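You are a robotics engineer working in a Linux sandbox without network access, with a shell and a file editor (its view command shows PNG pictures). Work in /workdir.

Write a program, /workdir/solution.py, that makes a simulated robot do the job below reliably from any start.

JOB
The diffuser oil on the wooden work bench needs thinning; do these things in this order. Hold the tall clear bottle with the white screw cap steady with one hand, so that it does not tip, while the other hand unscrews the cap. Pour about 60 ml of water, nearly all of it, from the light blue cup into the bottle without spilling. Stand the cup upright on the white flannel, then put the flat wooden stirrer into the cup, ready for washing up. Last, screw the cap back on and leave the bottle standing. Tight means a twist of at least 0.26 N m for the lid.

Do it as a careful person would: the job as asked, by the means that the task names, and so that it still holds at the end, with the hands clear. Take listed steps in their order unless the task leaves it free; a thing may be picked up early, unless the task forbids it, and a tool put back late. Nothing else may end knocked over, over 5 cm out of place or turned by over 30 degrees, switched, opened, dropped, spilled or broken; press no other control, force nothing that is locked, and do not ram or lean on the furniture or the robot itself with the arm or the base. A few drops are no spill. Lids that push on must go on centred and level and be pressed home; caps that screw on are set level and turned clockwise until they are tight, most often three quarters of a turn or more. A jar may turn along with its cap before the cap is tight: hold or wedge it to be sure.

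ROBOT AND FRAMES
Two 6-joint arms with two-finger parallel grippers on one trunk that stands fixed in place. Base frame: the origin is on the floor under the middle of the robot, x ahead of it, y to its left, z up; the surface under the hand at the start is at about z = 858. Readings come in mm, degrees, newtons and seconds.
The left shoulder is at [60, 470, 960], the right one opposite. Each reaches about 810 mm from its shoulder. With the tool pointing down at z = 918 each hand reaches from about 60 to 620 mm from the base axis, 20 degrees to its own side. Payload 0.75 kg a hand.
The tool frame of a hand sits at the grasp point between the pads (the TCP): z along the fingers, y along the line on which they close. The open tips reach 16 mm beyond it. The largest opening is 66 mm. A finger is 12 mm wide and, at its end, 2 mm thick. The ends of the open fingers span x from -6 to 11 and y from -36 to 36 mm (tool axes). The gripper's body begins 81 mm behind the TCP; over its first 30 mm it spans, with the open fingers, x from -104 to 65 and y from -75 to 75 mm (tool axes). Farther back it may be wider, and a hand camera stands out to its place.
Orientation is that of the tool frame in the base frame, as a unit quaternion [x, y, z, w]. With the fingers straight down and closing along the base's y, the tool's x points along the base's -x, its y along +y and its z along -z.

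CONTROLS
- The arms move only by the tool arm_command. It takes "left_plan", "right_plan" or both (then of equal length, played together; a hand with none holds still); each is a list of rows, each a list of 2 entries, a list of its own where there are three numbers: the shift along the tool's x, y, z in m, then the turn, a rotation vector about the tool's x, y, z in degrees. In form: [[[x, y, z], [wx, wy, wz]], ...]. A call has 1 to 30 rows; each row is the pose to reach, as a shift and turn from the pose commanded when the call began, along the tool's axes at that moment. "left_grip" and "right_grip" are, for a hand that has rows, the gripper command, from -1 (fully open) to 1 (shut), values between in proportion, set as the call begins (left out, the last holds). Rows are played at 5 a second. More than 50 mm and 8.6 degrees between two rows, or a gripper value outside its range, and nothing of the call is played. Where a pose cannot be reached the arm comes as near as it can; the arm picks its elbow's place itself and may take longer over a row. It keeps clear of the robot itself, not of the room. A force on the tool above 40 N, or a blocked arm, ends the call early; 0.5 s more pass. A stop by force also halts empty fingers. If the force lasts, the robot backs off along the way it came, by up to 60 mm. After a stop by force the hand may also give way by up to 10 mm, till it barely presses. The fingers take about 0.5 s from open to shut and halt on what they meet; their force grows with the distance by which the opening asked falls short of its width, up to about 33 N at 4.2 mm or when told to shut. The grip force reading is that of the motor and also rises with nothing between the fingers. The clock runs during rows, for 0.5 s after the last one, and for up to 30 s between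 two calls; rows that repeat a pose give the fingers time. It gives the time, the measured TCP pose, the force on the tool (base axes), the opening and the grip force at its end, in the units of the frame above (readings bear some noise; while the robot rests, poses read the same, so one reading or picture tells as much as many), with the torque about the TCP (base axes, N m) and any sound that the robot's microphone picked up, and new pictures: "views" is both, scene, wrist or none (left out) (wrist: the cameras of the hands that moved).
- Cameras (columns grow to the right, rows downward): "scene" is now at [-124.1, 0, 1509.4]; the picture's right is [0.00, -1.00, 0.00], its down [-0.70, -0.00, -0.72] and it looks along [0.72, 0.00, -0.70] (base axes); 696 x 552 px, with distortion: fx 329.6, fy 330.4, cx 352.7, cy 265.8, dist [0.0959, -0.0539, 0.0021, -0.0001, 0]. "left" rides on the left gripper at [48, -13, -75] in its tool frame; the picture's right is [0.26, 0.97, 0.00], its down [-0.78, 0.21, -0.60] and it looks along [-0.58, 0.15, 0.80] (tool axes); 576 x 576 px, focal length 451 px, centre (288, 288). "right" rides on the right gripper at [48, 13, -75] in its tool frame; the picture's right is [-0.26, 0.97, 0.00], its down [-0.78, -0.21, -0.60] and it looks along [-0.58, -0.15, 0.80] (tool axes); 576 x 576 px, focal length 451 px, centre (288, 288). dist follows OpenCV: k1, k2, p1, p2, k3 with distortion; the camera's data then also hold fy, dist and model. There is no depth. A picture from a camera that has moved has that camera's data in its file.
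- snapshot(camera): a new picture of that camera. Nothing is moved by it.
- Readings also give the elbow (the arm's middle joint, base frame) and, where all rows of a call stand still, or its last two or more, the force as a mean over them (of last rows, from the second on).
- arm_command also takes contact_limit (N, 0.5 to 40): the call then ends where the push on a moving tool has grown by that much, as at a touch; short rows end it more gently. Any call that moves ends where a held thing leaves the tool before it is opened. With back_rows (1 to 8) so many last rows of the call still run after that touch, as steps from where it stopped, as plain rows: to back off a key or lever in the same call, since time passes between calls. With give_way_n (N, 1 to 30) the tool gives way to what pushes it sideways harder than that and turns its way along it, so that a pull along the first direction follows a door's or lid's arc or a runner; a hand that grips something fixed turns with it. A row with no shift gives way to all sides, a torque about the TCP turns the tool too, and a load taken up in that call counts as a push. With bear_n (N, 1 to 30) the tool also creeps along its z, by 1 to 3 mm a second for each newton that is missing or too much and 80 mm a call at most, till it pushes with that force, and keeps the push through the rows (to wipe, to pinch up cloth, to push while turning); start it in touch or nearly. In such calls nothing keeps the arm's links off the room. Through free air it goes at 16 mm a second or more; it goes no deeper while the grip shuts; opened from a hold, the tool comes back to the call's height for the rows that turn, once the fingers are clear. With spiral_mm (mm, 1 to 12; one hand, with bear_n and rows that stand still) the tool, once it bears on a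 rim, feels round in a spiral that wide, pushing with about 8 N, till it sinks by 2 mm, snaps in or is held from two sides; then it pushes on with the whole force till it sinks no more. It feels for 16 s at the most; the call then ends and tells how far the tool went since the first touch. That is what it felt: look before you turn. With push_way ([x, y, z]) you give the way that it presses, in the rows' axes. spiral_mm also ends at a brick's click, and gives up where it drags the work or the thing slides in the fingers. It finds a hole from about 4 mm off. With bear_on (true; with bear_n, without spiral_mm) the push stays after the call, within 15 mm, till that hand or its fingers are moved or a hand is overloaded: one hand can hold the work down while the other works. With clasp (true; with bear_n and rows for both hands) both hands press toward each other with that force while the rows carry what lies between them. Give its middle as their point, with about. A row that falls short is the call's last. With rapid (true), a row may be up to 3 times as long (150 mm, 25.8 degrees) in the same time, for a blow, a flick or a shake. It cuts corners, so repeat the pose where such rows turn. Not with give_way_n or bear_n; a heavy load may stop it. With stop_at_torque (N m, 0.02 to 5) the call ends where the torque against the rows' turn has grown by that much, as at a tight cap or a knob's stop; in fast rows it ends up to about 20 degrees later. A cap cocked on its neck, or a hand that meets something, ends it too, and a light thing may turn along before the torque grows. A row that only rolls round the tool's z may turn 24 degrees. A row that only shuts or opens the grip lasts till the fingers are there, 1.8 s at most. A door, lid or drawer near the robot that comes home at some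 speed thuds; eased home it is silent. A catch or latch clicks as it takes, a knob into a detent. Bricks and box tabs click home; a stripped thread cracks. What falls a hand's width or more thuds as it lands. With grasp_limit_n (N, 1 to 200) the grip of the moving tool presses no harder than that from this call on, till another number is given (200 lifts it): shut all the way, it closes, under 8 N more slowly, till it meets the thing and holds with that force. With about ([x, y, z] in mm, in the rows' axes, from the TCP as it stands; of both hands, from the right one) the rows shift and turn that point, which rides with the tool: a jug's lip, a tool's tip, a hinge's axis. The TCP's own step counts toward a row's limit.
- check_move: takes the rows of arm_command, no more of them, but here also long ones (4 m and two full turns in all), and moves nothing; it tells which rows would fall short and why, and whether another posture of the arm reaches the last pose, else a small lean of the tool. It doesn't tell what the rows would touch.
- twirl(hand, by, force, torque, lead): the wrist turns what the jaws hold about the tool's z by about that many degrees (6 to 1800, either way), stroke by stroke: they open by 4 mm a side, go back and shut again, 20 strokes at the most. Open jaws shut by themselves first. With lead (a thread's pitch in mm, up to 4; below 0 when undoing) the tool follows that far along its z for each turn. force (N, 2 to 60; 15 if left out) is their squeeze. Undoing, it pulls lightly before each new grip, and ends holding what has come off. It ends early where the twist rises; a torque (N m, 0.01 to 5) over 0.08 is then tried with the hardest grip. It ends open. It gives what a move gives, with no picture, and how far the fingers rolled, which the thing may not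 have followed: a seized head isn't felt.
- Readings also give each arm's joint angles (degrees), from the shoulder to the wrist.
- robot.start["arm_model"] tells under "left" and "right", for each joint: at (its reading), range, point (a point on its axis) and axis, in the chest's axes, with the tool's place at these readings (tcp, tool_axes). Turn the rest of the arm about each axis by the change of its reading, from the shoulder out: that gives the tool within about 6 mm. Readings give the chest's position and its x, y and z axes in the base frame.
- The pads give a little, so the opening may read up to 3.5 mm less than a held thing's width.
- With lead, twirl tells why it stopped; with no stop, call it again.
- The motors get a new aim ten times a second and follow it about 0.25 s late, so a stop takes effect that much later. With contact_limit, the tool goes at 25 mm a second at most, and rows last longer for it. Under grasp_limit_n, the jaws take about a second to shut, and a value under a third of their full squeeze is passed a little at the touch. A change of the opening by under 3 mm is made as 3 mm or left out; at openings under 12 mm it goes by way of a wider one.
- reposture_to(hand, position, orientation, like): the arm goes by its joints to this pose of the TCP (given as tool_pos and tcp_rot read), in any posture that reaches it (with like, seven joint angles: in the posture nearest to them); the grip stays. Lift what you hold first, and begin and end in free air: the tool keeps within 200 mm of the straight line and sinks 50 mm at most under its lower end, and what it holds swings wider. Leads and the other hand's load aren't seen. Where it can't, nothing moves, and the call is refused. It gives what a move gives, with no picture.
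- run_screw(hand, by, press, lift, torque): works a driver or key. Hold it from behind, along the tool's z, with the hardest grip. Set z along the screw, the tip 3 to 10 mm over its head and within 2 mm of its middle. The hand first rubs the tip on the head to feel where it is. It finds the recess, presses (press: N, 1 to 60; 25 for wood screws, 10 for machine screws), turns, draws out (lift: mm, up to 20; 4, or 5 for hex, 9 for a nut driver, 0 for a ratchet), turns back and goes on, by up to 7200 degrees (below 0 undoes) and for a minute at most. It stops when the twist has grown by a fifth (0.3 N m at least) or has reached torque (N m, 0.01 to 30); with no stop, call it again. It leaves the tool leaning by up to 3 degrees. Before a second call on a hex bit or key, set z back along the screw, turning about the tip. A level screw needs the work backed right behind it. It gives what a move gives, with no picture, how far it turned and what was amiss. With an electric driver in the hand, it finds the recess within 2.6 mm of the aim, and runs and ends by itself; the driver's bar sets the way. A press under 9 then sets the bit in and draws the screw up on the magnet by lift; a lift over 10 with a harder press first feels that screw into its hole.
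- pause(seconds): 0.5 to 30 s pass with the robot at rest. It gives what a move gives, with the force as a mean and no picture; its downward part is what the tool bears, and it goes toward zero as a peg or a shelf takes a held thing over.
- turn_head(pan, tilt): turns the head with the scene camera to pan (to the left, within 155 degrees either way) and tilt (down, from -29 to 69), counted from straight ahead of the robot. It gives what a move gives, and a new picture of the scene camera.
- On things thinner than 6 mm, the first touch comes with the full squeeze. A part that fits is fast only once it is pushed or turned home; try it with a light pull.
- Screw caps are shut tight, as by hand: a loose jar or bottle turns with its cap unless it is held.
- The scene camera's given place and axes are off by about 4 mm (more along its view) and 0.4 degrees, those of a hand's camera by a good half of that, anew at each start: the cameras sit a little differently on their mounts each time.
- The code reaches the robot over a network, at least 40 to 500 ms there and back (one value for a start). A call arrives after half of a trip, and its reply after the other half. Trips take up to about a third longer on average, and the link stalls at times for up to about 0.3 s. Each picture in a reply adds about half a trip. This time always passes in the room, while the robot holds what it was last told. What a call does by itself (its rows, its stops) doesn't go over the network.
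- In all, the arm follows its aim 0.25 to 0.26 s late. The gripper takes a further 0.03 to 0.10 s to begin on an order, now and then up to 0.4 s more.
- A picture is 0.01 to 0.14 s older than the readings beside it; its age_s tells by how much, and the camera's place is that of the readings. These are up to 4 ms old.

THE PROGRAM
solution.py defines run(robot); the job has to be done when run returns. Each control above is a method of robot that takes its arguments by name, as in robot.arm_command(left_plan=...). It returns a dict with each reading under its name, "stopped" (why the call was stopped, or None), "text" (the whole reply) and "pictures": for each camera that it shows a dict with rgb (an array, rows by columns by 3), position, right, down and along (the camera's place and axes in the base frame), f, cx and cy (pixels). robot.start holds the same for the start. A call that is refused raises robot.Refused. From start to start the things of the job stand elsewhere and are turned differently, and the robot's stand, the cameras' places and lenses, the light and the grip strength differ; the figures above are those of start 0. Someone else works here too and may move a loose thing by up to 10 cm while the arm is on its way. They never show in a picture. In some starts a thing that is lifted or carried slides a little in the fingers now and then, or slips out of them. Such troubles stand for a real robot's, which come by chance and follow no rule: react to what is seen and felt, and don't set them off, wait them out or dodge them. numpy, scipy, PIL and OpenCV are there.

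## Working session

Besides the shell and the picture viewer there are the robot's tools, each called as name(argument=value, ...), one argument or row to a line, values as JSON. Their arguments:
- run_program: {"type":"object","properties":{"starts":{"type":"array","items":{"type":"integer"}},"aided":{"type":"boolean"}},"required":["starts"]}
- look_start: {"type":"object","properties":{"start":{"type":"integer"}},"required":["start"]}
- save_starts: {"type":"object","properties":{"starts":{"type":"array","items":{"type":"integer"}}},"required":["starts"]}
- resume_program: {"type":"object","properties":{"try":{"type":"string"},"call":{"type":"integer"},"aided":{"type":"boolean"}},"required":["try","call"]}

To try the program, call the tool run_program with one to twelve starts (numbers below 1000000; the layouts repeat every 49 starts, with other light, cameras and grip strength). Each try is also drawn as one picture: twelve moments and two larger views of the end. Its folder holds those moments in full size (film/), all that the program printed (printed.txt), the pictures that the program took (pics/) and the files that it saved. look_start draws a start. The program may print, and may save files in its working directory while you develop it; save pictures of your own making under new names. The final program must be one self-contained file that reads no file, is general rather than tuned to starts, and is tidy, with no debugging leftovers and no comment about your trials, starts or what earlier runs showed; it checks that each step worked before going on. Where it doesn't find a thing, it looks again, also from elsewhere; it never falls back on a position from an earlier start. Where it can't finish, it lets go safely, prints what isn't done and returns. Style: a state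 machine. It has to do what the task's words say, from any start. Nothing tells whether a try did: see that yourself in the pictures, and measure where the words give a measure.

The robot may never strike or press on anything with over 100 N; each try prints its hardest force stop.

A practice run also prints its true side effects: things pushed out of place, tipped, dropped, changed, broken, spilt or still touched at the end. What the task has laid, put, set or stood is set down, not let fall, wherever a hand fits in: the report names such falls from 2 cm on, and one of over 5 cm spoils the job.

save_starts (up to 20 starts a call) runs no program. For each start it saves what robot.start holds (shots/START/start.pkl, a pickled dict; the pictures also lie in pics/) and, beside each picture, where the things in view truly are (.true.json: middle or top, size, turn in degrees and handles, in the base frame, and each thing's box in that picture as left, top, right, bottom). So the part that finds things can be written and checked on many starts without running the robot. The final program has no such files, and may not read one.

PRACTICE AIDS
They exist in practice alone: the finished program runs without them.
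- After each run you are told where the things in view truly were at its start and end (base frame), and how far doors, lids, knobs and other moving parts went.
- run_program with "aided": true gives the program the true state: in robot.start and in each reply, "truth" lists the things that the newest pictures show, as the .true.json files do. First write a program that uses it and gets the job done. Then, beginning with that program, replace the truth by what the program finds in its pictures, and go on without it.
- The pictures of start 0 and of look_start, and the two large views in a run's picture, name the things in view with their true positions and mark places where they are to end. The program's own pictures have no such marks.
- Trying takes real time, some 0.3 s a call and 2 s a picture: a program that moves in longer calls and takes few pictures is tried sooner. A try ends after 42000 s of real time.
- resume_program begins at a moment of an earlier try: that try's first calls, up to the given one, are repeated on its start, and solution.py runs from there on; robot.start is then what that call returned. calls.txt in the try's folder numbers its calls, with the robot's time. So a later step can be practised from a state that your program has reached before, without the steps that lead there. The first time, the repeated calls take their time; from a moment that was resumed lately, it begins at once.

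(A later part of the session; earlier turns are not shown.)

```bash
cd /workdir/dev; cat d_move.py e_plan.py
```

```text
# ---------------------------------------------------------------- driving the robot

MAX_OPENING = 66.0
SURVEY = {
    "left": [[-6, -61, 132, 81, 72, 67], [-8, 11, 61, 78, 108, 46], [7, 19, 47, 60, 104, 55],
             [82, 5, 60, -20, 118, 87], [80, -2, 88, -63, 91, -41], [63, 13, 70, -74, 101, -120],
             [50, 20, 51, -52, 78, -153], [81, -24, 112, -68, 35, -162], [-26, -40, 106, 18, 84, -119]],
    "right": [[-5, 9, 55, 18, 112, -85], [0, 7, 76, 91, 80, 74], [-32, -55, 131, 84, 72, 116],
              [5, -60, 129, 52, 62, 68], [30, 22, 46, 38, 91, 34], [73, -9, 96, -44, 48, 163],
              [63, -15, 102, -74, 38, -83], [56, 25, 43, -50, 87, -129], [79, -16, 85, -32, 116, 13]],
}


class Driver:
    """Plays joint paths as rows, makes up for the soft joints and keeps the readings."""

    def __init__(self, robot):
        self.robot = robot
        self.arms = {name: Arm(name, robot.start) for name in HANDS}
        for arm, other in itertools.permutations(self.arms.values()):
            arm.other = other
        self.head = Head()
        self.reply = robot.start

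    def call(self, control, **arguments):
        try:
            self.reply = getattr(self.robot, control)(**arguments)
        except self.robot.Refused as refusal:
            raise Trouble(f"{control} was refused: {refusal}") from None
        for arm in self.arms.values():
            if arm.name + "_joint angles" in self.reply:
                arm.note(self.reply)
        return self.reply

    def view(self, arm):
        return View(self.robot.snapshot(camera=arm.name)["pictures"][arm.name], arm)

    def scene(self, pan=0.0, tilt=48.0):
        return View(self.call("turn_head", pan=float(pan), tilt=float(tilt))["pictures"]["scene"], self.head)

    def send(self, aims, **options):
        """Plays lists of motor aims, all of one length, for one or both arms."""
        poses = {arm: [arm.chain(q)[0] for q in [arm.aim, *rows]] for arm, rows in aims.items()}
        sizes = np.max([[gap_between(a, b) for a, b in zip(p, p[1:])] for p in poses.values()], 0)
        parts = (sizes / [45, 7.5]).max(1).astype(int) + 1
        times = np.concatenate([k + np.arange(1, n + 1) / n for k, n in enumerate(parts)])
        aims = {arm: resample([arm.aim, *rows], np.arange(len(rows) + 1), times) for arm, rows in aims.items()}
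        for batch in np.array_split(np.arange(len(times)), -(-len(times) // 30)):
            plans = {}
            for arm, rows in aims.items():
                undo = np.linalg.inv(arm.chain(arm.aim)[0])
                steps = [undo @ arm.chain(q)[0] for q in rows[batch]]
                plans[arm.name + "_plan"] = [
                    [(s[:3, 3] / 1000).tolist(), Rot.from_matrix(s[:3, :3]).as_rotvec(degrees=True).tolist()]
                    for s in steps]
            reply = self.call("arm_command", **plans, **options)
            for arm, rows in aims.items():
                arm.aim = rows[batch[-1]]
                if reply["stopped"]:
                    self.rejoin(arm)
            if reply["stopped"]:
                break
        return reply

    def rejoin(self, arm):
        """Takes up an arm's state after the robot has moved or stopped it by itself."""
        arm.goal = arm.joints
        arm.aim = arm.read - arm.trail(arm.goal, 0)
        arm.way, arm.trim = np.zeros(6), np.zeros(6)

    def anchor(self, arm):
        """In free air: commands the present aim outright, so that later rows start from a known pose."""
        pose = arm.chain(arm.aim)[0]
        self.call("reposture_to", hand=arm.name, position=pose[:3, 3].tolist(),
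                  orientation=Rot.from_matrix(pose[:3, :3]).as_quat().tolist(),
                  like=np.insert(np.degrees(arm.aim), 2, 0).tolist())
        arm.trim = np.zeros(6)

    def play(self, paths, speed=150.0, spin=36.0, **options):
        """Moves along joint paths, easing in and out; speed is in mm and spin in degrees a second."""
        paths = {arm: np.array([arm.goal, *path]) for arm, path in paths.items()}
        clocks = {}
        for arm, path in paths.items():
            poses = [arm.chain(q)[0] for q in path]
            sizes = np.array([gap_between(a, b) for a, b in zip(poses, poses[1:])]) / [speed, spin]
            swing = np.degrees(np.abs(np.diff(path, axis=0)).max(1)) / (1.6 * spin)
            clocks[arm] = np.r_[0, np.cumsum(np.maximum(sizes.max(1), swing) + 1e-6)]
        count = int(5 * max(clock[-1] for clock in clocks.values())) + 3
        pace = np.minimum(np.minimum(np.arange(count) + 1, count - np.arange(count)), 3)
        aims = {}
        for arm, path in paths.items():
            aims[arm] = []
            for q in resample(path, clocks[arm] / clocks[arm][-1], np.cumsum(pace) / pace.sum()):
                step = q - arm.goal
                arm.way = np.clip(arm.way + step / np.radians(0.08), -1, 1)
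                arm.trim = arm.trim * np.exp(-np.abs(step).max() / 0.5)
                arm.goal = q
                aims[arm].append(q - arm.zero - arm.trail(q, arm.way) + arm.trim)
        return self.send(aims, **options)

    def move(self, arm, path, **options):
        if path is None:
            raise Trouble(f"the {arm.name} arm cannot reach where it has to go")
        reply = self.play({arm: path}, **options)
        if reply["stopped"]:
            raise Trouble(f"the {arm.name} arm was stopped: {reply['stopped']}")

    def line(self, arm, *poses, **options):
        self.move(arm, arm.follow(poses, arm.goal), **options)

    def settle(self, arm, within=1.0, tries=4):
        """Trims the motors' aim until the tool rests on its goal."""
        for _ in range(tries):
            distance, angle = gap_between(arm.pose, arm.forward(arm.goal))
            if distance < within and angle < within * 0.7:
                break
            short = np.clip(arm.goal - arm.joints, -0.03, 0.03)
            short[np.abs(short) < np.radians(0.08)] = 0
            arm.trim = arm.trim + np.where(short * arm.way < 0, 0.3, 0.9) * short
            arm.way = np.where(short == 0, arm.way, np.sign(short))
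            self.send({arm: [arm.goal - arm.zero - arm.trail(arm.goal, arm.way) + arm.trim] * 2})

    def grip(self, arm, opening, **options):
        """Sets the fingers' opening; 0 shuts them. Returns the opening reached."""
        order = {arm.name + "_grip": float(np.clip(1 - 2 * opening / MAX_OPENING, -1, 1))}
        if opening == 0 or abs(arm.opening - opening) > 1.5:
            self.send({arm: [arm.aim] * 4}, **order, **options)
        return arm.opening

    def survey(self):
        """Pictures of the bench from many postures of both arms, and from the head."""
        views = [self.scene(pan) for pan in (15, -15)]
        for arm in self.arms.values():
            self.anchor(arm)
        for k in range(len(SURVEY["left"])):
            paths = {arm: np.linspace(arm.goal, np.radians(SURVEY[name][k]), 20) for name, arm in self.arms.items()}
            if self.play(paths, speed=220.0)["stopped"]:
                raise Trouble("an arm was stopped while looking round")
            pictures = self.send({arm: [arm.aim] for arm in paths}, views="wrist")["pictures"]
            views += [View(pictures[arm.name], arm) for arm in paths]
        self.play({arm: np.linspace(arm.goal, READY, 20) for arm in self.arms.values()}, speed=220.0)
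        return views


def resample(path, clock, times):
    return np.array([np.interp(times, clock, column) for column in np.transpose(path)]).T


# ---------------------------------------------------------------- keeping clear

FINGER_BALLS = balls((box([-3, 3], [2.5], [12.5]), 3.5), (box([-4.5, 4.5], [5], [0]), 6), (box([-7, 9], [9], [-16]), 9),
                     (box([-11, 14], [13], [-33]), 13), (box([-11, 14], [16], [-52]), 16), ([0, 16, -76], 24))
HAND_BALLS = balls((box([-14, 8], [-58, -29, 0, 29, 58], [-102]), 24), ([44, 0, -92], 21), ([-50, 0, -115], 30),
                   ([-80, 0, -107], 32), ([0, 0, -135], 40), ([15, 0, -170], 45))
NO_BALLS = np.zeros((0, 4))
LEVERS = np.array([700, 700, 500, 220, 240, 120])
CLEAR = 25.0

Plan = collections.namedtuple("Plan", "cost arm stances hold path")


def cheapest(plans):
    return min(filter(None, plans), key=lambda plan: plan.cost, default=None)


def spacing(a, b):
    """The least gap between two sets of spheres."""
    return (cdist(a[:, :3], b[:, :3]) - a[:, 3:] - b[:, 3]).min(initial=np.inf)


def tip_balls(opening, thing=None, hold=None):
    """The spheres of both fingers and of what they hold, in the tool frame."""
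    finger = FINGER_BALLS + [0, opening / 2, 0, 0]
    return np.r_[finger, finger * [1, -1, 1, 1], moved(np.linalg.inv(hold), thing.body) if thing else NO_BALLS]


def link_balls(arm, q):
    """The tool's pose, and the spheres from the arm's foot to its wrist; the seventh is the elbow."""
    pose, _, points = arm.chain(q)
    links = np.c_[resample(points[1:4], [0, 5, 12], [0, *range(13)]) + arm.error[6:9], [95] + [42] * 13]
    links[0, 2] -= 50
    return frame(arm.error[6:9]) @ pose, links


def strain(arm, poses):
    """How near to its joints' limits an arm comes at the worst of some poses; infinite beyond them."""
    worst = 0.0
    for pose in poses:
        q = arm.posture(pose)
        if q is None:
            return np.inf
        margins = np.degrees(np.minimum(q - JOINT_LOW, JOINT_HIGH - q))
        worst = max(worst, ramp(margins, np.array([15, 15, 32, 20, 22, 20]), 0) ** 2 @ [3, 3, 6, 3, 4, 3])
    return worst


class Bench:
    """The bench top: where it is bare, and how far any point is from the clutter on it."""

    STEP, TALL = 8.0, 280.0

    def __init__(self, views, z, things):
        self.z = z
        self.grid = level_grid((100, -800), (900, 800), z, self.STEP)
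        spheres = np.concatenate([thing.spheres for thing in things])
        self.sides = min(-600, spheres[:, 1].min() - 70), max(600, spheres[:, 1].max() + 120)
        woods = {view: view.without(wooden(view), spheres) for view in views}
        levels = np.arange(0, self.TALL + 160, self.STEP)
        air = np.array([mosaic(views, woods.get, self.grid + UP * level) for level in levels[:13]]) > 0.35
        air[0] |= (np.linalg.norm(self.grid[:, :, None, :2] - spheres[:, :2], axis=3) - spheres[:, 3]).min(2) < 20
        specks, _ = ndimage.label(~air[0], np.ones((3, 3)))
        air[0] |= np.bincount(specks.ravel())[specks] < 5
        labels, _ = ndimage.label(ndimage.binary_opening(air[0], iterations=3))
        top = labels == 1 + np.bincount(labels.ravel())[1:].argmax()
        columns = np.flatnonzero(top.any(0) & (np.abs(self.grid[0, :, 1]) < 450))
        edge = np.polyval(np.polyfit(columns, top.argmax(0)[columns], 1), np.arange(top.shape[1]))
        depth = (np.arange(len(top))[:, None] - edge) * self.STEP
        heights = np.where(air.any(0), air.argmax(0) * self.STEP, self.TALL) * (depth > 150)
        self.bare = (ndimage.distance_transform_edt(air[0] & (depth > 0)) - 1) * self.STEP
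        filled = ndimage.grey_dilation(heights, 3)[..., None] > levels
        filled |= np.maximum.accumulate(heights == self.TALL)[..., None] & (levels < self.TALL)
        self.distances = ndimage.distance_transform_edt(~filled) * self.STEP

    def look_up(self, table, points):
        cells = (points - self.grid[0, 0]) / self.STEP
        return ndimage.map_coordinates(table, cells.T[:table.ndim], order=1, mode="nearest")

    def side_room(self, y):
        return np.minimum(y - self.sides[0], self.sides[1] - y)

    def clearance(self, spheres):
        """The least gap between spheres and the clutter, or the sides of the space that the robot knows."""
        gaps = np.minimum(self.look_up(self.distances, spheres[:, :3]), self.side_room(spheres[:, 1]) + CLEAR)
        return (gaps - spheres[:, 3]).min()


class Space:
    """The free space of one arm, with the other in the posture `partner`.

    Where `near` is given, the tips (fingers and load) may come close to these things, to the bench and to the
    other arm's tips.
    """

    def __init__(self, arm, bench, things, tips, near=None, partner=READY):
        self.arm, self.bench, self.tips, self.exempt = arm, bench, tips, 0 if near is None else len(tips)
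        pose, links = link_balls(arm.other, partner)
        lying = [thing for thing in things if thing.pose is not None]
        self.far = np.concatenate([links, moved(pose, HAND_BALLS)] + [t.spheres for t in lying if t not in (near or ())])
        self.near = np.concatenate([moved(pose, tip_balls(MAX_OPENING, arm.other.thing, arm.other.hold))]
                                   + [t.spheres for t in lying if t in (near or ())])

    def room(self, q):
        pose, links = link_balls(self.arm, q)
        hand = moved(pose, np.r_[self.tips, HAND_BALLS])
        whole = np.r_[hand, links[5:]]
        wary = whole[self.exempt:]
        return min(self.bench.clearance(whole), spacing(whole, self.far), spacing(wary, self.near),
                   (wary[:, 2] - wary[:, 3]).min() - self.bench.z, spacing(hand[:-2], links) + CLEAR,
                   self.bench.side_room(links[6, 1]) - 85)

    def plans(self, scripts):
        """Plans, the cheapest first, for those scripts (cost, stances of a thing, hold on it) that can be played."""
        queue = [(cost + strain(self.arm, (s @ hold for s in stances)), k, stances, hold, None)
                 for k, (cost, stances, hold) in enumerate(scripts)]
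        heapq.heapify(queue)
        while queue and queue[0][0] < np.inf:
            cost, k, stances, hold, path = heapq.heappop(queue)
            if path:
                yield Plan(cost, self.arm, stances, hold, path)
                continue
            path = self.arm.follow([s @ hold for s in stances[1:]], self.arm.posture(stances[0] @ hold))
            room = min(map(self.room, path[:-1:2] + path[-1:])) if path else 0
            if room > 6:
                heapq.heappush(queue, (cost + 4 * ramp(room, 28, 6) ** 2, k, stances, hold, path))

    def route(self, start, goal, upright=None):
        """A clear joint path between two postures, or None. `upright` is a tool axis that has to keep pointing up."""
        ends = np.array([start, goal])
        slack = np.array([self.room(q) - 2 for q in ends])

        def fits(q):
            if upright is not None and self.arm.chain(q)[0][2, :3] @ upright < np.cos(np.radians(24)):
                return False
            return self.room(q) >= min(CLEAR, *(slack + 0.1 * np.linalg.norm((ends - q) * LEVERS, axis=1)))

        def leg(i, j):
            return np.linspace(nodes[i], nodes[j], int(np.linalg.norm((nodes[i] - nodes[j]) * LEVERS) / 18) + 2)[1:]

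        for count in (0, 40, 200):
            nodes = np.array([start, goal, *filter(fits, self.vias(ends, upright, count))])
            lengths, proven = cdist(nodes * LEVERS, nodes * LEVERS) + 60, set()
            for _ in range(1 + 6 * count):
                nexts = dijkstra(lengths, indices=1, return_predecessors=True)[1]
                if nexts[0] < 0:
                    break
                legs = [(0, nexts[0])]
                while legs[-1][1] != 1:
                    legs.append((legs[-1][1], nexts[legs[-1][1]]))
                for i, j in sorted(set(legs) - proven):
                    if not all(map(fits, [*leg(i, j)[3::6], *leg(i, j)])):
                        lengths[i, j] = lengths[j, i] = 0
                        break
                    proven.add((i, j))
                else:
                    return np.concatenate([leg(i, j) for i, j in legs])
        return None

    def vias(self, ends, upright, count):
        """Postures by which a route might go: off both ends, and at random between them."""
        poses = [raised(backed(self.arm.forward(q), back), up)
                 for q in ends for back in (0, 70) for up in (15, 70, 150, 240)][:count]
        chance = np.random.default_rng(count)
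        for u in chance.uniform(size=count):
            pose = self.arm.forward([1 - u, u] @ ends + chance.normal(size=6) * (0.2 + count / 1000))
            if upright is not None:
                pose[:3, :3] = righting(pose[:3, :3] @ upright) @ pose[:3, :3]
            poses.append(raised(pose, chance.uniform(0, 200)))
        postures = [self.arm.posture(pose) for pose in poses if pose[2, 3] < self.bench.z + 450]
        return [q for q in postures if q is not None]
```

```bash
cd /workdir/dev; cat f_hand.py
```

```text
# ---------------------------------------------------------------- finding, fetching and putting down

SURE, SHIFTED = 0.2, 12.0
BENCH_TOP = (170, -700), (730, 700)


def withdrawn(stance, hold, distance):
    """The stance that goes with the tool backed off along its fingers."""
    return stance @ frame(-hold[:3, 2] * distance)


class Handler(Driver):
    """Looks for the things and moves them about. A `use` is a function from an arm and a hold to a plan or None."""

    def __init__(self, robot):
        super().__init__(robot)
        self.things = Cup(), Bottle(), Stirrer(), Flannel(), Cap()
        self.cup, self.bottle, self.stirrer, self.flannel, self.cap = self.things
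        self.bench, self.chance = None, np.random.default_rng(0)

    def carrier(self, thing):
        return next((arm for arm in self.arms.values() if arm.thing is thing), None)

    def space(self, arm, tips, near=None, partner=READY):
        return Space(arm, self.bench, self.things, tips, near, partner)

    def present_space(self, arm):
        return self.space(arm, tip_balls(arm.opening, arm.thing, arm.hold), partner=arm.other.goal)

    def travel(self, arm, goal):
        """Goes to a posture through free air."""
        if np.allclose(arm.goal, goal, atol=1e-3):
            return
        upright = arm.hold[2, :3] if arm.thing and arm.thing.spills else None
        self.move(arm, self.present_space(arm).route(arm.goal, goal, upright), speed=150.0 if arm.thing else 220.0)
        distance, angle = gap_between(arm.pose, arm.forward(goal))
        if distance > 10 or angle > 3:
            self.anchor(arm)

    def park(self, *arms):
        """Takes arms out of the way, keeping upright what can spill."""
        for arm in arms:
            goal = READY
            if arm.thing and arm.thing.spills:
                scripts = [(z / 100 - y / 100, [turned(frame((380, arm.side * y, self.bench.z + z)), spin)], arm.hold)
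                           for y, z, spin in itertools.product((260, 430), (40, 140), range(0, 360, 20))]
                plan = next(self.present_space(arm).plans(scripts), None)
                goal = plan.path[0] if plan else arm.goal
            self.travel(arm, goal)

    # looking

    def look(self, arm, point, toward=None, apart=None, dip=36):
        """A view of a point by an empty hand, from near the posture `toward` and another side than the view `apart`."""
        toward = arm.goal if toward is None else toward
        space, eye, scripts = self.present_space(arm), np.linalg.inv(arm.eye()), []
        screens = np.r_[space.far, space.near]
        screens = screens[np.linalg.norm(screens[:, :2] - point[:2], axis=1) > 45]
        for distance, heading, pitch in itertools.product((260, 340, 450, 600), range(-140, 141, 14), (24, 38, 52, 66)):
            way = tool_axes(heading, pitch)[:, 2]
            sight = balls((np.linspace(point - way * 50, point - way * distance, 20), 0))
            cost = distance / 70 + 8 * ramp(spacing(sight, screens), 35, 0) + ((pitch - dip) / 20) ** 2
            if apart:
                cost += 8 * ramp(np.degrees(np.arccos(way @ apart.pose[:3, 2] * 0.9999)), 55, 0)
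            for roll in (-90, 90):
                camera = frame(point - way * distance, tool_axes(heading, pitch, roll))
                q = arm.posture(camera @ eye)
                if q is not None:
                    scripts.append((cost + np.linalg.norm((q - toward) * LEVERS) / 300, [camera], eye))
        plan = next(space.plans(scripts), None)
        if plan:
            self.travel(arm, plan.path[0])
        return self.view(arm)

    def look_round(self):
        """Views of the whole bench by the head and by the empty hands, from other places each time."""
        views = []
        for arm in [arm for arm in self.arms.values() if not arm.thing]:
            for y in (420, 230, 40):
                point = np.array([430, arm.side * y, self.bench.z + 120]) + self.chance.uniform(-50, 50, 3)
                views.append(self.look(arm, point, dip=55))
            self.park(arm)
        return views + [self.scene(pan) for pan in (20, -20)]

    def find_again(self):
        """Locates anew, anywhere on the bench, whatever lies there and is still needed."""
        views = self.look_round()
        for thing in self.things:
            if thing.pose is not None and not thing.done:
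                pose, sureness = locate(thing, views, level_grid(*BENCH_TOP, self.bench.z), 3)
                if sureness > SURE:
                    thing.pose = pose

    def confirm(self, thing, views):
        """Makes sure that a thing is about where it was, and refines its pose."""
        pose, share = fit_outline(thing.parts, views, thing.pose, thing.spread(5, 1.5))
        rival, sureness = locate(thing, views, level_grid(thing.place - 210, thing.place + 210, thing.place[2]))
        outdone = sureness > share + 0.05 and gap_between(rival, pose)[0] > SHIFTED
        if share < 0.33 or outdone or gap_between(pose, thing.pose)[0] > SHIFTED:
            raise Trouble(f"the {thing.name} is not where it was expected")
        thing.pose = pose

    def check_hold(self, arm):
        """Measures, by the hand's own camera, how the thing sits in the fingers."""
        thing, view = arm.thing, self.view(arm)
        if abs(arm.opening - thing.girth) > 7:
            raise Trouble(f"the {thing.name} has left the fingers")
        pose, share = fit_held(thing, [view], view.tool @ np.linalg.inv(arm.hold), [6, 0.2, 6, 0.3, 6, 0.3])
        if share > 0.4:
            arm.hold = np.linalg.inv(pose) @ view.tool

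    def sight_up(self, arm, tip, target, height):
        """Views a held thing's tip and its target together, from two sides, with the other hand.

        Returns where the target is in the reckoning of the carrying arm.
        """
        point = target.place + UP * height
        views = [self.look(arm.other, point)]
        views.append(self.look(arm.other, point, apart=views[0]))
        self.confirm(target, views + [self.scene()])
        self.check_hold(arm)
        target.pose, _ = fit_outline(target.parts, views, target.pose, [3, 3, 3, 0, 0, 3], (3, 2, 1.5))
        reckoned = arm.pose @ np.linalg.inv(arm.hold)
        seen, share = fit_held(arm.thing, views, reckoned, [3, 3, 3, 1, 1.5, 1])
        if share < 0.3:
            raise Trouble(f"the {arm.thing.name} is not to be seen in the hand")
        return target.place + apply(reckoned, tip) - apply(seen, tip)

    # taking

    def graspings(self, arm, thing, grips, pose=None):
        """Plans to come in on a thing in one of some grips and to lift it."""
        stances = [turned(thing.pose if pose is None else pose, spin) for spin in thing.spins]
        scripts = [(cost, [withdrawn(s, hold, thing.stand_off), s, raised(s, 45)], hold)
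                   for s in stances for cost, hold in grips]
        return self.space(arm, tip_balls(thing.span), [thing, self.flannel]).plans(scripts)

    def surround(self, thing, plan):
        """Brings open fingers round a thing, watching it on the way."""
        if plan is None:
            raise Trouble(f"the {thing.name} is out of reach")
        arm, grip = plan.arm, np.linalg.inv(thing.pose) @ plan.stances[1] @ plan.hold
        self.grip(arm, MAX_OPENING)
        self.confirm(thing, [self.look(arm, thing.spheres[:, :3].mean(0), plan.path[0], dip=45), self.scene()])
        self.grip(arm, thing.span)
        self.travel(arm, plan.path[0])
        for distance in (28, 0):
            pose, share = fit_outline(thing.parts, [self.view(arm)], thing.pose, thing.spread(4, 1))
            if share < 0.35 or gap_between(pose, thing.pose)[0] > SHIFTED:
                raise Trouble(f"the {thing.name} is not in front of the fingers")
            thing.pose = pose
            self.line(arm, backed(pose @ grip, distance + 24), backed(pose @ grip, distance), speed=50.0)
            self.settle(arm, tries=2)
        return arm

    def shut(self, arm, thing):
        if abs(self.grip(arm, 0, grasp_limit_n=thing.squeeze) - thing.girth) > 4:
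            raise Trouble(f"the fingers have missed the {thing.name}")

    def pick(self, thing, grips):
        """Lifts a thing in one of the grips listed for each arm."""
        plan = cheapest(next(self.graspings(arm, thing, grips[arm]), None) for arm in grips)
        arm = self.surround(thing, plan)
        self.shut(arm, thing)
        arm.thing, arm.hold, thing.pose = thing, plan.hold, None
        self.line(arm, raised(arm.forward(arm.goal), 45), speed=60.0)
        self.check_hold(arm)
        return arm

    def fetch(self, thing, use):
        """Gets a thing into a hand that can use it, by way of the bench if need be. Returns the plan for the use."""
        plans = {arm: [(cost, hold, use(arm, hold)) for cost, hold in thing.grips] for arm in self.arms.values()}
        apt = {arm: [(cost + plan.cost, hold) for cost, hold, plan in plans[arm] if plan] for arm in plans}
        if not any(apt.values()):
            raise Trouble(f"no hand can take the {thing.name} where it has to go")
        for _ in range(4):
            arm = self.carrier(thing)
            arm = arm or self.pick(thing, {a: apt[a] + [(12, hold) for _, hold in thing.grips] for a in apt})
            plan = use(arm, arm.hold)
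            if plan:
                return plan
            self.put_aside(arm, lambda pose: cheapest(next(self.graspings(a, thing, apt[a], pose), None) for a in apt))
        raise Trouble(f"the {thing.name} could not be handed over")

    # putting down

    def puttings(self, arm, thing, hold, places, near=()):
        """Plans to set a thing down at one of some places (cost, pose) and to back off."""
        scripts = [(cost, [raised(s, 45), s, withdrawn(s, hold, thing.stand_off)], hold)
                   for cost, pose in places for s in (turned(pose, spin) for spin in range(0, 360, 15))]
        return self.space(arm, tip_balls(thing.span, thing, hold), near).plans(scripts)

    def put(self, plan):
        """From above the planned place: sets the thing down and lets go."""
        arm, stance = plan.arm, plan.stances[1]
        self.check_hold(arm)
        self.line(arm, raised(stance, 25) @ arm.hold, raised(stance, 7) @ arm.hold, speed=50.0)
        self.settle(arm)
        self.line(arm, raised(stance, -2) @ arm.hold, speed=15.0)
        self.let_go(arm, stance)

    def let_go(self, arm, stance):
        thing, arm.thing = arm.thing, None
        thing.pose = stance
        self.grip(arm, thing.span)
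        self.line(arm, backed(stance @ arm.hold, thing.stand_off), speed=50.0)

    def put_aside(self, arm, taking, toward=(400, 0)):
        """Sets the held thing down on the bare bench, where `taking` gives a good plan for what comes next."""
        thing = arm.thing
        others = np.concatenate([t.spheres for t in self.things if t.pose is not None])
        spots = level_grid((260, -360), (600, 420), self.bench.z, 40).reshape(-1, 3)
        spots = spots[self.bench.look_up(self.bench.bare, spots) > 55]
        gaps = (cdist(spots[:, :2], others[:, :2]) - others[:, 3]).min(1)
        costs = 5 * ramp(gaps, 130, 40) + np.linalg.norm(spots[:, :2] - toward, axis=1) / 120
        options = []
        for k in np.argsort(np.where(gaps > 45, costs, np.inf))[:40]:
            for plan in itertools.islice(self.puttings(arm, thing, arm.hold, [(costs[k], frame(spots[k]))]),
                                         1 if len(thing.spins) > 1 else 12):
                sequel = taking(plan.stances[1])
                if sequel and self.bench.look_up(self.bench.bare, apply(plan.stances[1], thing.body[:, :3])).min() > 8:
                    options.append(plan._replace(cost=plan.cost + sequel.cost))
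            if len(options) > 12:
                break
        if not options:
            raise Trouble(f"there is no place to put the {thing.name} down")
        self.travel(arm, cheapest(options).path[0])
        self.put(cheapest(options))
        self.park(arm)
```

```bash
cd /workdir/dev; cat g_job.py; cat main.py devlog.py mk.sh par.txt
```

```text
# ---------------------------------------------------------------- the job

POUR_TILTS = [0, 15, 30, 48, 50, 54, 58, 62, 66, 70, 75, 80, 86, 93, 100]
STRIDE = 20


def pouring_stance(mouth, heading, lip, tilt):
    """The cup, tilted along a heading, with the point of its rim at the bearing `lip` close over the bottle's mouth."""
    ahead = np.interp(tilt, [0, 30, 48, 62, 70], [-45, -24, 2, 2, 0])
    above = (3 + np.clip((ahead + 15) * np.tan(np.radians(86.4 - max(tilt, 30))), 0, 30)
             + np.interp(tilt, [0, 40, 52], [20, 4, 0]))
    return (turned(frame(mouth), heading) @ frame((ahead, 0, above), rot_y(np.radians(tilt)))
            @ turned(frame((-Cup.RIM, 0, -Cup.HEIGHT)), -lip))


class Job(Handler):
    """A state machine: each state is a method that returns the name of the next."""

    def __init__(self, robot):
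        super().__init__(robot)
        self.views, self.height, self.home = [], None, None

    def pouring(self, arm, hold):
        """Stances: off the bottle, tilted just short of pouring (the fourth), and on until the cup is empty."""
        scripts = []
        for heading, lip in itertools.product(range(0, 360, 10), (-60, 60, -40, 40)):
            stances = [raised(pouring_stance(self.bottle.place + UP * Bottle.MOUTH, heading, lip, tilt), height)
                       for tilt, height in zip(POUR_TILTS, [60, 25, 22, 16] + [0] * 20)]
            stances[0] = frame(-35 * tool_axes(heading, 0)[:, 2]) @ stances[0]
            scripts.append((0, stances, hold))
        return next(self.space(arm, tip_balls(Cup.girth, self.cup, hold), [self.bottle]).plans(scripts), None)

    def standing(self, arm, hold):
        places = [(np.hypot(x, y) / 5, raised(self.flannel.pose @ frame((x, y, 0)), Flannel.THICK))
                  for x, y, _ in [(0, 0, 0), *ring(20, 0, 8)]]
        return next(self.puttings(arm, self.cup, hold, places, [self.flannel]), None)

    def dipping(self, arm, hold):
        """Stances: the paddle over the cup, at its rim and on its floor, then the hand backed off."""
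        scripts = []
        for heading, lean in itertools.product(range(0, 360, 15), (22, -22)):
            axes = rot_y(np.radians(90 - lean))
            stances = [turned(frame(self.cup.place), heading) @ frame((ahead * np.sign(lean), 0, z), axes)
                       @ frame(np.negative(Stirrer.TIP))
                       for ahead, z in ((-4, Cup.HEIGHT + 30), (-4, Cup.HEIGHT - 10), (12, Cup.FLOOR + 3))]
            scripts.append((0, stances + [withdrawn(stances[-1], hold, Stirrer.stand_off)], hold))
        return next(self.space(arm, tip_balls(Stirrer.span), [self.cup]).plans(scripts), None)

    def turning(self, arm, grips, partner, place):
        """Stances of the cap: over the bottle, then on its seat through one clockwise stroke."""
        seat = frame(place + UP * Bottle.CAP_SEAT)
        scripts = []
        for heading, (short, stroke) in itertools.product(range(0, 360, 10), ((0, 100), (0.5, 80), (1.5, 60), (4, 40))):
            stances = [turned(seat, heading - angle) for angle in range(0, stroke + 1, STRIDE)]
            scripts += [(short + cost, [raised(stances[0], 56), *stances], hold) for cost, hold in grips]
        return next(self.space(arm, tip_balls(Cap.span), [self.bottle], partner).plans(scripts), None)

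    def steadying(self, turners, grips, pose):
        """The plan by which one hand holds the bottle so that the other, one of the turners, can turn the cap."""
        options = []
        for arm in turners:
            for plan in itertools.islice(self.graspings(arm.other, self.bottle, Bottle.grips, pose), 4):
                turning = self.turning(arm, grips, arm.other.posture(plan.stances[1] @ plan.hold), pose[:3, 3])
                options.append(turning and plan._replace(cost=plan.cost + turning.cost))
        return cheapest(options)

    def working(self, pose):
        return self.steadying(self.arms.values(), Cap.grips, pose)

    # both hands on the bottle

    def steady_bottle(self, turners, grips):
        """Takes the bottle by its neck and brings the other hand over it. Returns that hand and its stroke."""
        holder = self.surround(self.bottle, self.steadying(turners, grips, self.bottle.pose))
        self.shut(holder, self.bottle)
        plan = self.turning(holder.other, grips, holder.goal, self.bottle.place)
        if plan is None:
            raise Trouble("the cap is out of reach")
        self.travel(plan.arm, plan.path[0])
        return plan, STRIDE * (len(plan.stances) - 2)

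    def straddle_cap(self):
        """Steadies the bottle and brings open fingers round its cap. Returns that hand, its stroke and the axis."""
        plan, stroke = self.steady_bottle(self.arms.values(), Cap.grips)
        arm, seat = plan.arm, plan.stances[1]
        self.grip(arm, Cap.span)
        self.line(arm, seat @ plan.hold, speed=50.0)
        seen, share = fit_held(self.cap, [self.view(arm)], seat, [2, 2, 2, 0.3, 0.3, 0])
        axis = seen[:3, 3] if share > 0.5 and gap_between(seen, seat)[0] < 7 else seat[:3, 3]
        self.line(arm, frame(axis, seat[:3, :3]) @ plan.hold)
        return arm, stroke, axis

    def swing(self, arm, axis, degrees, lead=0.0):
        """Turns the tool round the upright through `axis`, anticlockwise, rising by `lead` in a full turn."""
        tool = frame(-axis) @ arm.forward(arm.goal)
        angles = np.linspace(0, degrees, int(abs(degrees) / 8) + 2)[1:]
        self.line(arm, *[turned(frame(axis + UP * lead * angle / 360), angle) @ tool for angle in angles])

    def regrip_cap(self, arm, axis, degrees):
        self.grip(arm, Cap.span)
        self.swing(arm, axis, degrees)
        self.settle(arm, tries=2)
        self.shut(arm, self.cap)

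    def bottle_twist(self, holder):
        """How far the bottle has turned since it was last seen, by the band of its label."""
        before = self.bottle.pose
        self.bottle.pose, _ = fit_outline([Bottle.BAND], [self.view(holder)], before, [3, 3, 0.3, 0, 0, 20])
        return Rot.from_matrix(self.bottle.pose[:3, :3] @ before[:3, :3].T).as_rotvec(degrees=True)[2]

    def shift_cap(self, arm, height):
        """Moves the cap up or down and tells whether it went along, against the hand that holds the bottle."""
        before = arm.pose[2, 3] - arm.other.pose[2, 3]
        self.line(arm, raised(arm.forward(arm.goal), height), speed=20.0)
        return (arm.pose[2, 3] - arm.other.pose[2, 3] - before) / height > 0.62

    def free_bottle(self, holder):
        self.grip(holder, Bottle.span)
        self.line(holder, backed(holder.forward(holder.goal), Bottle.stand_off), speed=60.0)

    # the states

    def calibrate_arms(self):
        self.views += self.survey()
        points = calibrate(self.views, [*self.arms.values(), self.head])
        for arm in self.arms.values():
            arm.goal = arm.goal + arm.zero
        near = points[(np.abs(points[:, 0] - 500) < 300) & (np.abs(points[:, 2] - BENCH_HEIGHT) < 30)]
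        self.height = np.percentile(near[:, 2], 20)
        balance(self.views, self.height)
        return "find_things"

    def find_things(self):
        wanted = self.cup, self.bottle, self.stirrer, self.flannel
        for thing in wanted:
            pose, sureness = locate(thing, self.views, level_grid(*BENCH_TOP, self.height), 4)
            thing.pose = pose if sureness > SURE else None
        found = [thing for thing in wanted if thing.pose is not None]
        self.height = np.median([self.height] + [thing.place[2] for thing in found])
        self.bench = Bench(self.views, self.height, found)
        if len(found) < len(wanted):
            self.views = self.views[9:] + self.look_round()
            raise Trouble("not found: " + ", ".join(thing.name for thing in wanted if thing not in found))
        self.home = self.bottle.pose
        return "bring_bottle_near"

    def bring_bottle_near(self):
        """Only where both hands cannot work on it well as it stands."""
        arm = self.carrier(self.bottle)
        plan = None if arm else self.working(self.bottle.pose)
        if plan is None or plan.cost > 6:
            arm = arm or self.pick(self.bottle, dict.fromkeys(self.arms.values(), Bottle.grips))
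            self.put_aside(arm, self.working, arm.pose[:2, 3])
        return "unscrew"

    def unscrew(self):
        arm, stroke, axis = self.straddle_cap()
        for needed in (380, 150, 150, 150):
            for angle in np.diff(np.linspace(0, needed, -(-needed // stroke) + 1)):
                self.regrip_cap(arm, axis, -angle)
                self.swing(arm, axis, angle, Bottle.LEAD)
            if self.shift_cap(arm, 12):
                break
            self.shift_cap(arm, -12)
        else:
            raise Trouble("the cap does not come off")
        tool = arm.forward(arm.goal)
        stance = frame([*axis[:2], tool[2, 3] - 20], rot_z(np.arctan2(tool[1, 2], tool[0, 2])))
        arm.thing, arm.hold, self.bottle.shut = self.cap, np.linalg.inv(stance) @ tool, False
        self.line(arm, raised(tool, 40), speed=50.0)
        self.check_hold(arm)
        self.bottle_twist(arm.other)
        self.free_bottle(arm.other)
        self.park(arm.other)
        return "lay_cap_aside"

    def lay_cap_aside(self):
        arm = self.carrier(self.cap)
        if arm:
            self.put_aside(arm, lambda pose: next(self.graspings(arm, self.cap, Cap.grips, pose), None),
                           (420, 330 * arm.side))
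        return "pour"

    def pour(self):
        plan = self.fetch(self.cup, self.pouring)
        arm, planned = plan.arm, self.bottle.place
        self.travel(arm, plan.path[0])
        self.line(arm, *[stance @ arm.hold for stance in plan.stances[1:4]], speed=80.0, spin=18.0)
        self.settle(arm)
        lip = apply(np.linalg.inv(plan.stances[-1]), planned + UP * Bottle.MOUTH)
        shift = frame(self.sight_up(arm, lip, self.bottle, 190) - planned)
        poses = [shift @ stance @ arm.hold for stance in plan.stances]
        self.line(arm, *poses[3:5], speed=30.0)
        self.settle(arm, 0.7)
        self.line(arm, *poses[5:], spin=8.0)
        self.call("pause", seconds=1.5)
        if gap_between(arm.pose, poses[-1])[1] > 8:
            raise Trouble("the cup has not been tilted far enough")
        self.line(arm, *poses[-2::-1], speed=80.0, spin=30.0)
        self.park(arm.other)
        return "stand_cup"

    def stand_cup(self):
        plan = self.fetch(self.cup, self.standing)
        arm = plan.arm
        self.travel(arm, plan.path[0])
        self.confirm(self.flannel, [self.look(arm.other, self.flannel.place, dip=45), self.scene()])
        self.put(plan)
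        self.park(arm)
        self.confirm(self.cup, [self.view(arm.other), self.scene()])
        self.park(arm.other)
        return "dip_stirrer"

    def dip_stirrer(self):
        plan = self.fetch(self.stirrer, self.dipping)
        arm, planned = plan.arm, self.cup.place
        self.travel(arm, plan.path[0])
        self.settle(arm)
        shift = frame(self.sight_up(arm, Stirrer.TIP, self.cup, 110) - planned)
        stances = [shift @ stance for stance in plan.stances[:3]]
        for stance in stances:
            self.line(arm, stance @ arm.hold, speed=40.0)
        self.let_go(arm, stances[-1])
        self.park(arm, arm.other)
        return "screw_on"

    def screw_on(self):
        plan = self.fetch(self.cap, lambda arm, hold: self.steadying([arm], [(0, hold)], self.bottle.pose))
        arm = plan.arm.other
        hover = self.turning(arm, [(0, arm.hold)], plan.arm.posture(plan.stances[1] @ plan.hold), self.bottle.place)
        self.travel(arm, hover.path[0])
        self.settle(arm)
        axis = self.sight_up(arm, (0, 0, 0), self.bottle, 170)
        sighted = self.bottle.place
        plan, stroke = self.steady_bottle([arm], [(0, arm.hold)])
        if np.linalg.norm(self.bottle.place - sighted) > 8:
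            raise Trouble("the bottle is no longer where it was")
        self.check_hold(arm)
        over = frame(axis + UP * (Bottle.MOUTH + 3), plan.stances[0][:3, :3]) @ arm.hold
        self.line(arm, raised(over, 15), over, speed=30.0)
        self.settle(arm, 0.7)
        if not (self.shift_cap(arm, -13) and self.shift_cap(arm, -13)):
            raise Trouble("the cap does not go onto the neck")
        arm.thing, self.bottle.shut = None, True
        self.turn_home(arm, stroke, axis, 240)
        return "put_bottle_back"

    def turn_home(self, arm, stroke, axis, slack):
        """Screws the cap down until it takes the bottle along against the full grip of the other hand."""
        self.bottle_twist(arm.other)
        left, total, twist = stroke, 0, 0.0
        while twist > -5:
            if total > 900:
                raise Trouble("the cap does not get tight")
            if left == 0:
                self.regrip_cap(arm, axis, stroke)
                left = stroke
            angle = min(left, 10 if total >= slack else 40)
            self.swing(arm, axis, -angle, Bottle.LEAD * (total < 400))
            left, total, twist = left - angle, total + angle, 0.8 * twist + self.bottle_twist(arm.other)
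        self.grip(arm, Cap.span)
        self.swing(arm, axis, stroke - left)
        self.line(arm, raised(arm.forward(arm.goal), 56), speed=60.0)
        self.free_bottle(arm.other)
        self.park(arm, arm.other)

    def put_bottle_back(self):
        return None

    def recover(self):
        raise


BENCH_HEIGHT = 858
import traceback, os
LOG=[]
def say(*a): LOG.append('%4d '%(len(ROBOT.log)-1)+' '.join(('%.2f'%x if isinstance(x,(float,np.floating)) else str(x)) for x in a))
def six(a,b): d=np.linalg.inv(a)@b; return np.r_[d[:3,3],Rot.from_matrix(d[:3,:3]).as_rotvec(degrees=True)]
FITS=[]
def spy():
    import sys
    g=globals()
    def wrap(owner,name,after):
        f=owner[name] if isinstance(owner,dict) else getattr(owner,name)
        def w(*a,**k):
            r=f(*a,**k); after(sys._getframe(1).f_code.co_name,r,*a,**k); return r
        w.__name__=name
        owner.__setitem__(name,w) if isinstance(owner,dict) else setattr(owner,name,w)
    def keep(tag,parts,views,pose): FITS.append((len(ROBOT.log)-1,tag,[(v.tag,np.concatenate([v.project(outline(v,apply(pose,p[0]))[0]@apply(pose,p[0])) for p in parts])) for v in views[:3]]))
    def vi(c,r,v,pic,car): v.tag=(len(ROBOT.log)-1,getattr(car,'name','scene'))
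    wrap(View,'__init__',vi)
    def fo(c,r,parts,views,guess,*a):
        if c not in('locate','fit_held'):
            x=''
            if c=='bottle_twist': x='Mz %.2f %.2f'%(JOB.reply['left_moment'][2],JOB.reply['right_moment'][2])
            say(c,'fit',six(guess,r[0]),r[1],x); keep(c,parts,views,r[0])
    wrap(g,'fit_outline',fo)
    def fh(c,r,t,views,guess,*a): say(c,'held',t.name,six(guess,r[0]),r[1]); keep(c,t.parts,views,r[0])
    wrap(g,'fit_held',fh)
    def lo(c,r,t,views,*a): say('locate',t.name,r[0][:3,3],r[1],'' if t.pose is None else r[0][:3,3]-t.place); keep('loc',t.parts,views,r[0])
    wrap(g,'locate',lo)
    wrap(Driver,'anchor',lambda c,r,d,a: c!='survey' and say('ANCHOR',a.name))
    wrap(Handler,'shut',lambda c,r,d,a,t: say('shut',a.name,t.name,a.opening,six(a.forward(a.goal),a.pose)))
    wrap(Handler,'sight_up',lambda c,r,d,a,tip,t,h: say('offset',r-t.place))
    wrap(Handler,'let_go',lambda c,r,d,a,s: say('let_go',a.name,s[:3,3]))
    wrap(Job,'shift_cap',lambda c,r,d,a,h: say('shift_cap',h,r,a.pose[:3,3]-a.forward(a.goal)[:3,3]))
def run(robot):
    global ROBOT,JOB
    ROBOT=robot=Logged(robot); spy(); t0=time.time()
    cfg=eval(open('/workdir/dev/par.txt').read())
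    JOB,state=restore(robot,cfg['ck']) if cfg.get('ck') else (Job(robot),'calibrate_arms')
    try:
        while state and state!=cfg.get('stop'):
            say('==',state,'%.0fs'%(time.time()-t0))
            if state not in('calibrate_arms','find_things'):
                JOB.views=[]; checkpoint(robot,(JOB,state),state)
            try: state=getattr(JOB,state)()
            except Trouble as t:
                say('TROUBLE',t); print(len(robot.log)-1,state,t); say(' < '.join(f.name+str(f.lineno) for f in traceback.extract_tb(t.__traceback__)[::-1])); break
    finally:
        open('say.txt','w').write('\n'.join(LOG)+'\n'); pickle.dump(FITS,open('fits.pkl','wb')); robot.save()
import pickle, time
class Logged:
    def __init__(self, robot):
        self._r=robot; self.start=robot.start; self.Refused=robot.Refused; self.log=[('start',{},robot.start)]
    def __getattr__(self,name):
        def f(**kw):
            r=getattr(self._r,name)(**kw); self.log.append((name,kw,r)); return r
        return f
    def save(self): pickle.dump(self.log,open('log.pkl','wb'))
np.set_printoptions(suppress=True,linewidth=200,precision=1)
def truth(r,name):
    for t in r.get('truth',[]):
        if name in t['name']: return t
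class _P(pickle.Pickler):
    def persistent_id(self,o):
        if isinstance(o,Logged): return 'ROBOT'
        n=getattr(o,'__name__',None) if callable(o) else None
        if n and globals().get(n) is o and o.__module__==Logged.__module__: return n
class _U(pickle.Unpickler):
    def persistent_load(self,n): return self.robot if n=='ROBOT' else globals()[n]
def checkpoint(robot,obj,name):
    with open(f'ck_{name}.pkl','wb') as f: _P(f).dump(obj)
def restore(robot,path):
    u=_U(open('/workdir/runs/'+path,'rb')); u.robot=robot
    return u.load()
def after_survey(robot,run):
    log=pickle.load(open(f'/workdir/runs/{run}/log.pkl','rb')); st=robot.start; robot.start=log[0][2]
    d=Driver(robot); robot.start=st
    for c,e in zip([*d.arms.values(),d.head],pickle.load(open(f'/workdir/runs/{run}/cal.pkl','rb'))[0]): c.error=e
    for a in d.arms.values(): a.note(st); d.rejoin(a); d.anchor(a)
    return d
def brief(r):
    return ' | '.join(l for l in r['text'].split('\n') if not any(k in l for k in ('tool_pos','tcp_rot','joint angles','elbow','chest','head pan','allow a turn')))
def tr(d,*names):
    return '; '.join('%s %s y%s t%s'%(n,t['centre'],t.get('yaw'),t.get('tilt')) for n in names for t in [truth(d.reply,n)] if t)
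#!/bin/bash
cd /workdir/dev; cat [a-z]_*.py devlog.py $1 > ../solution.py
{}
```

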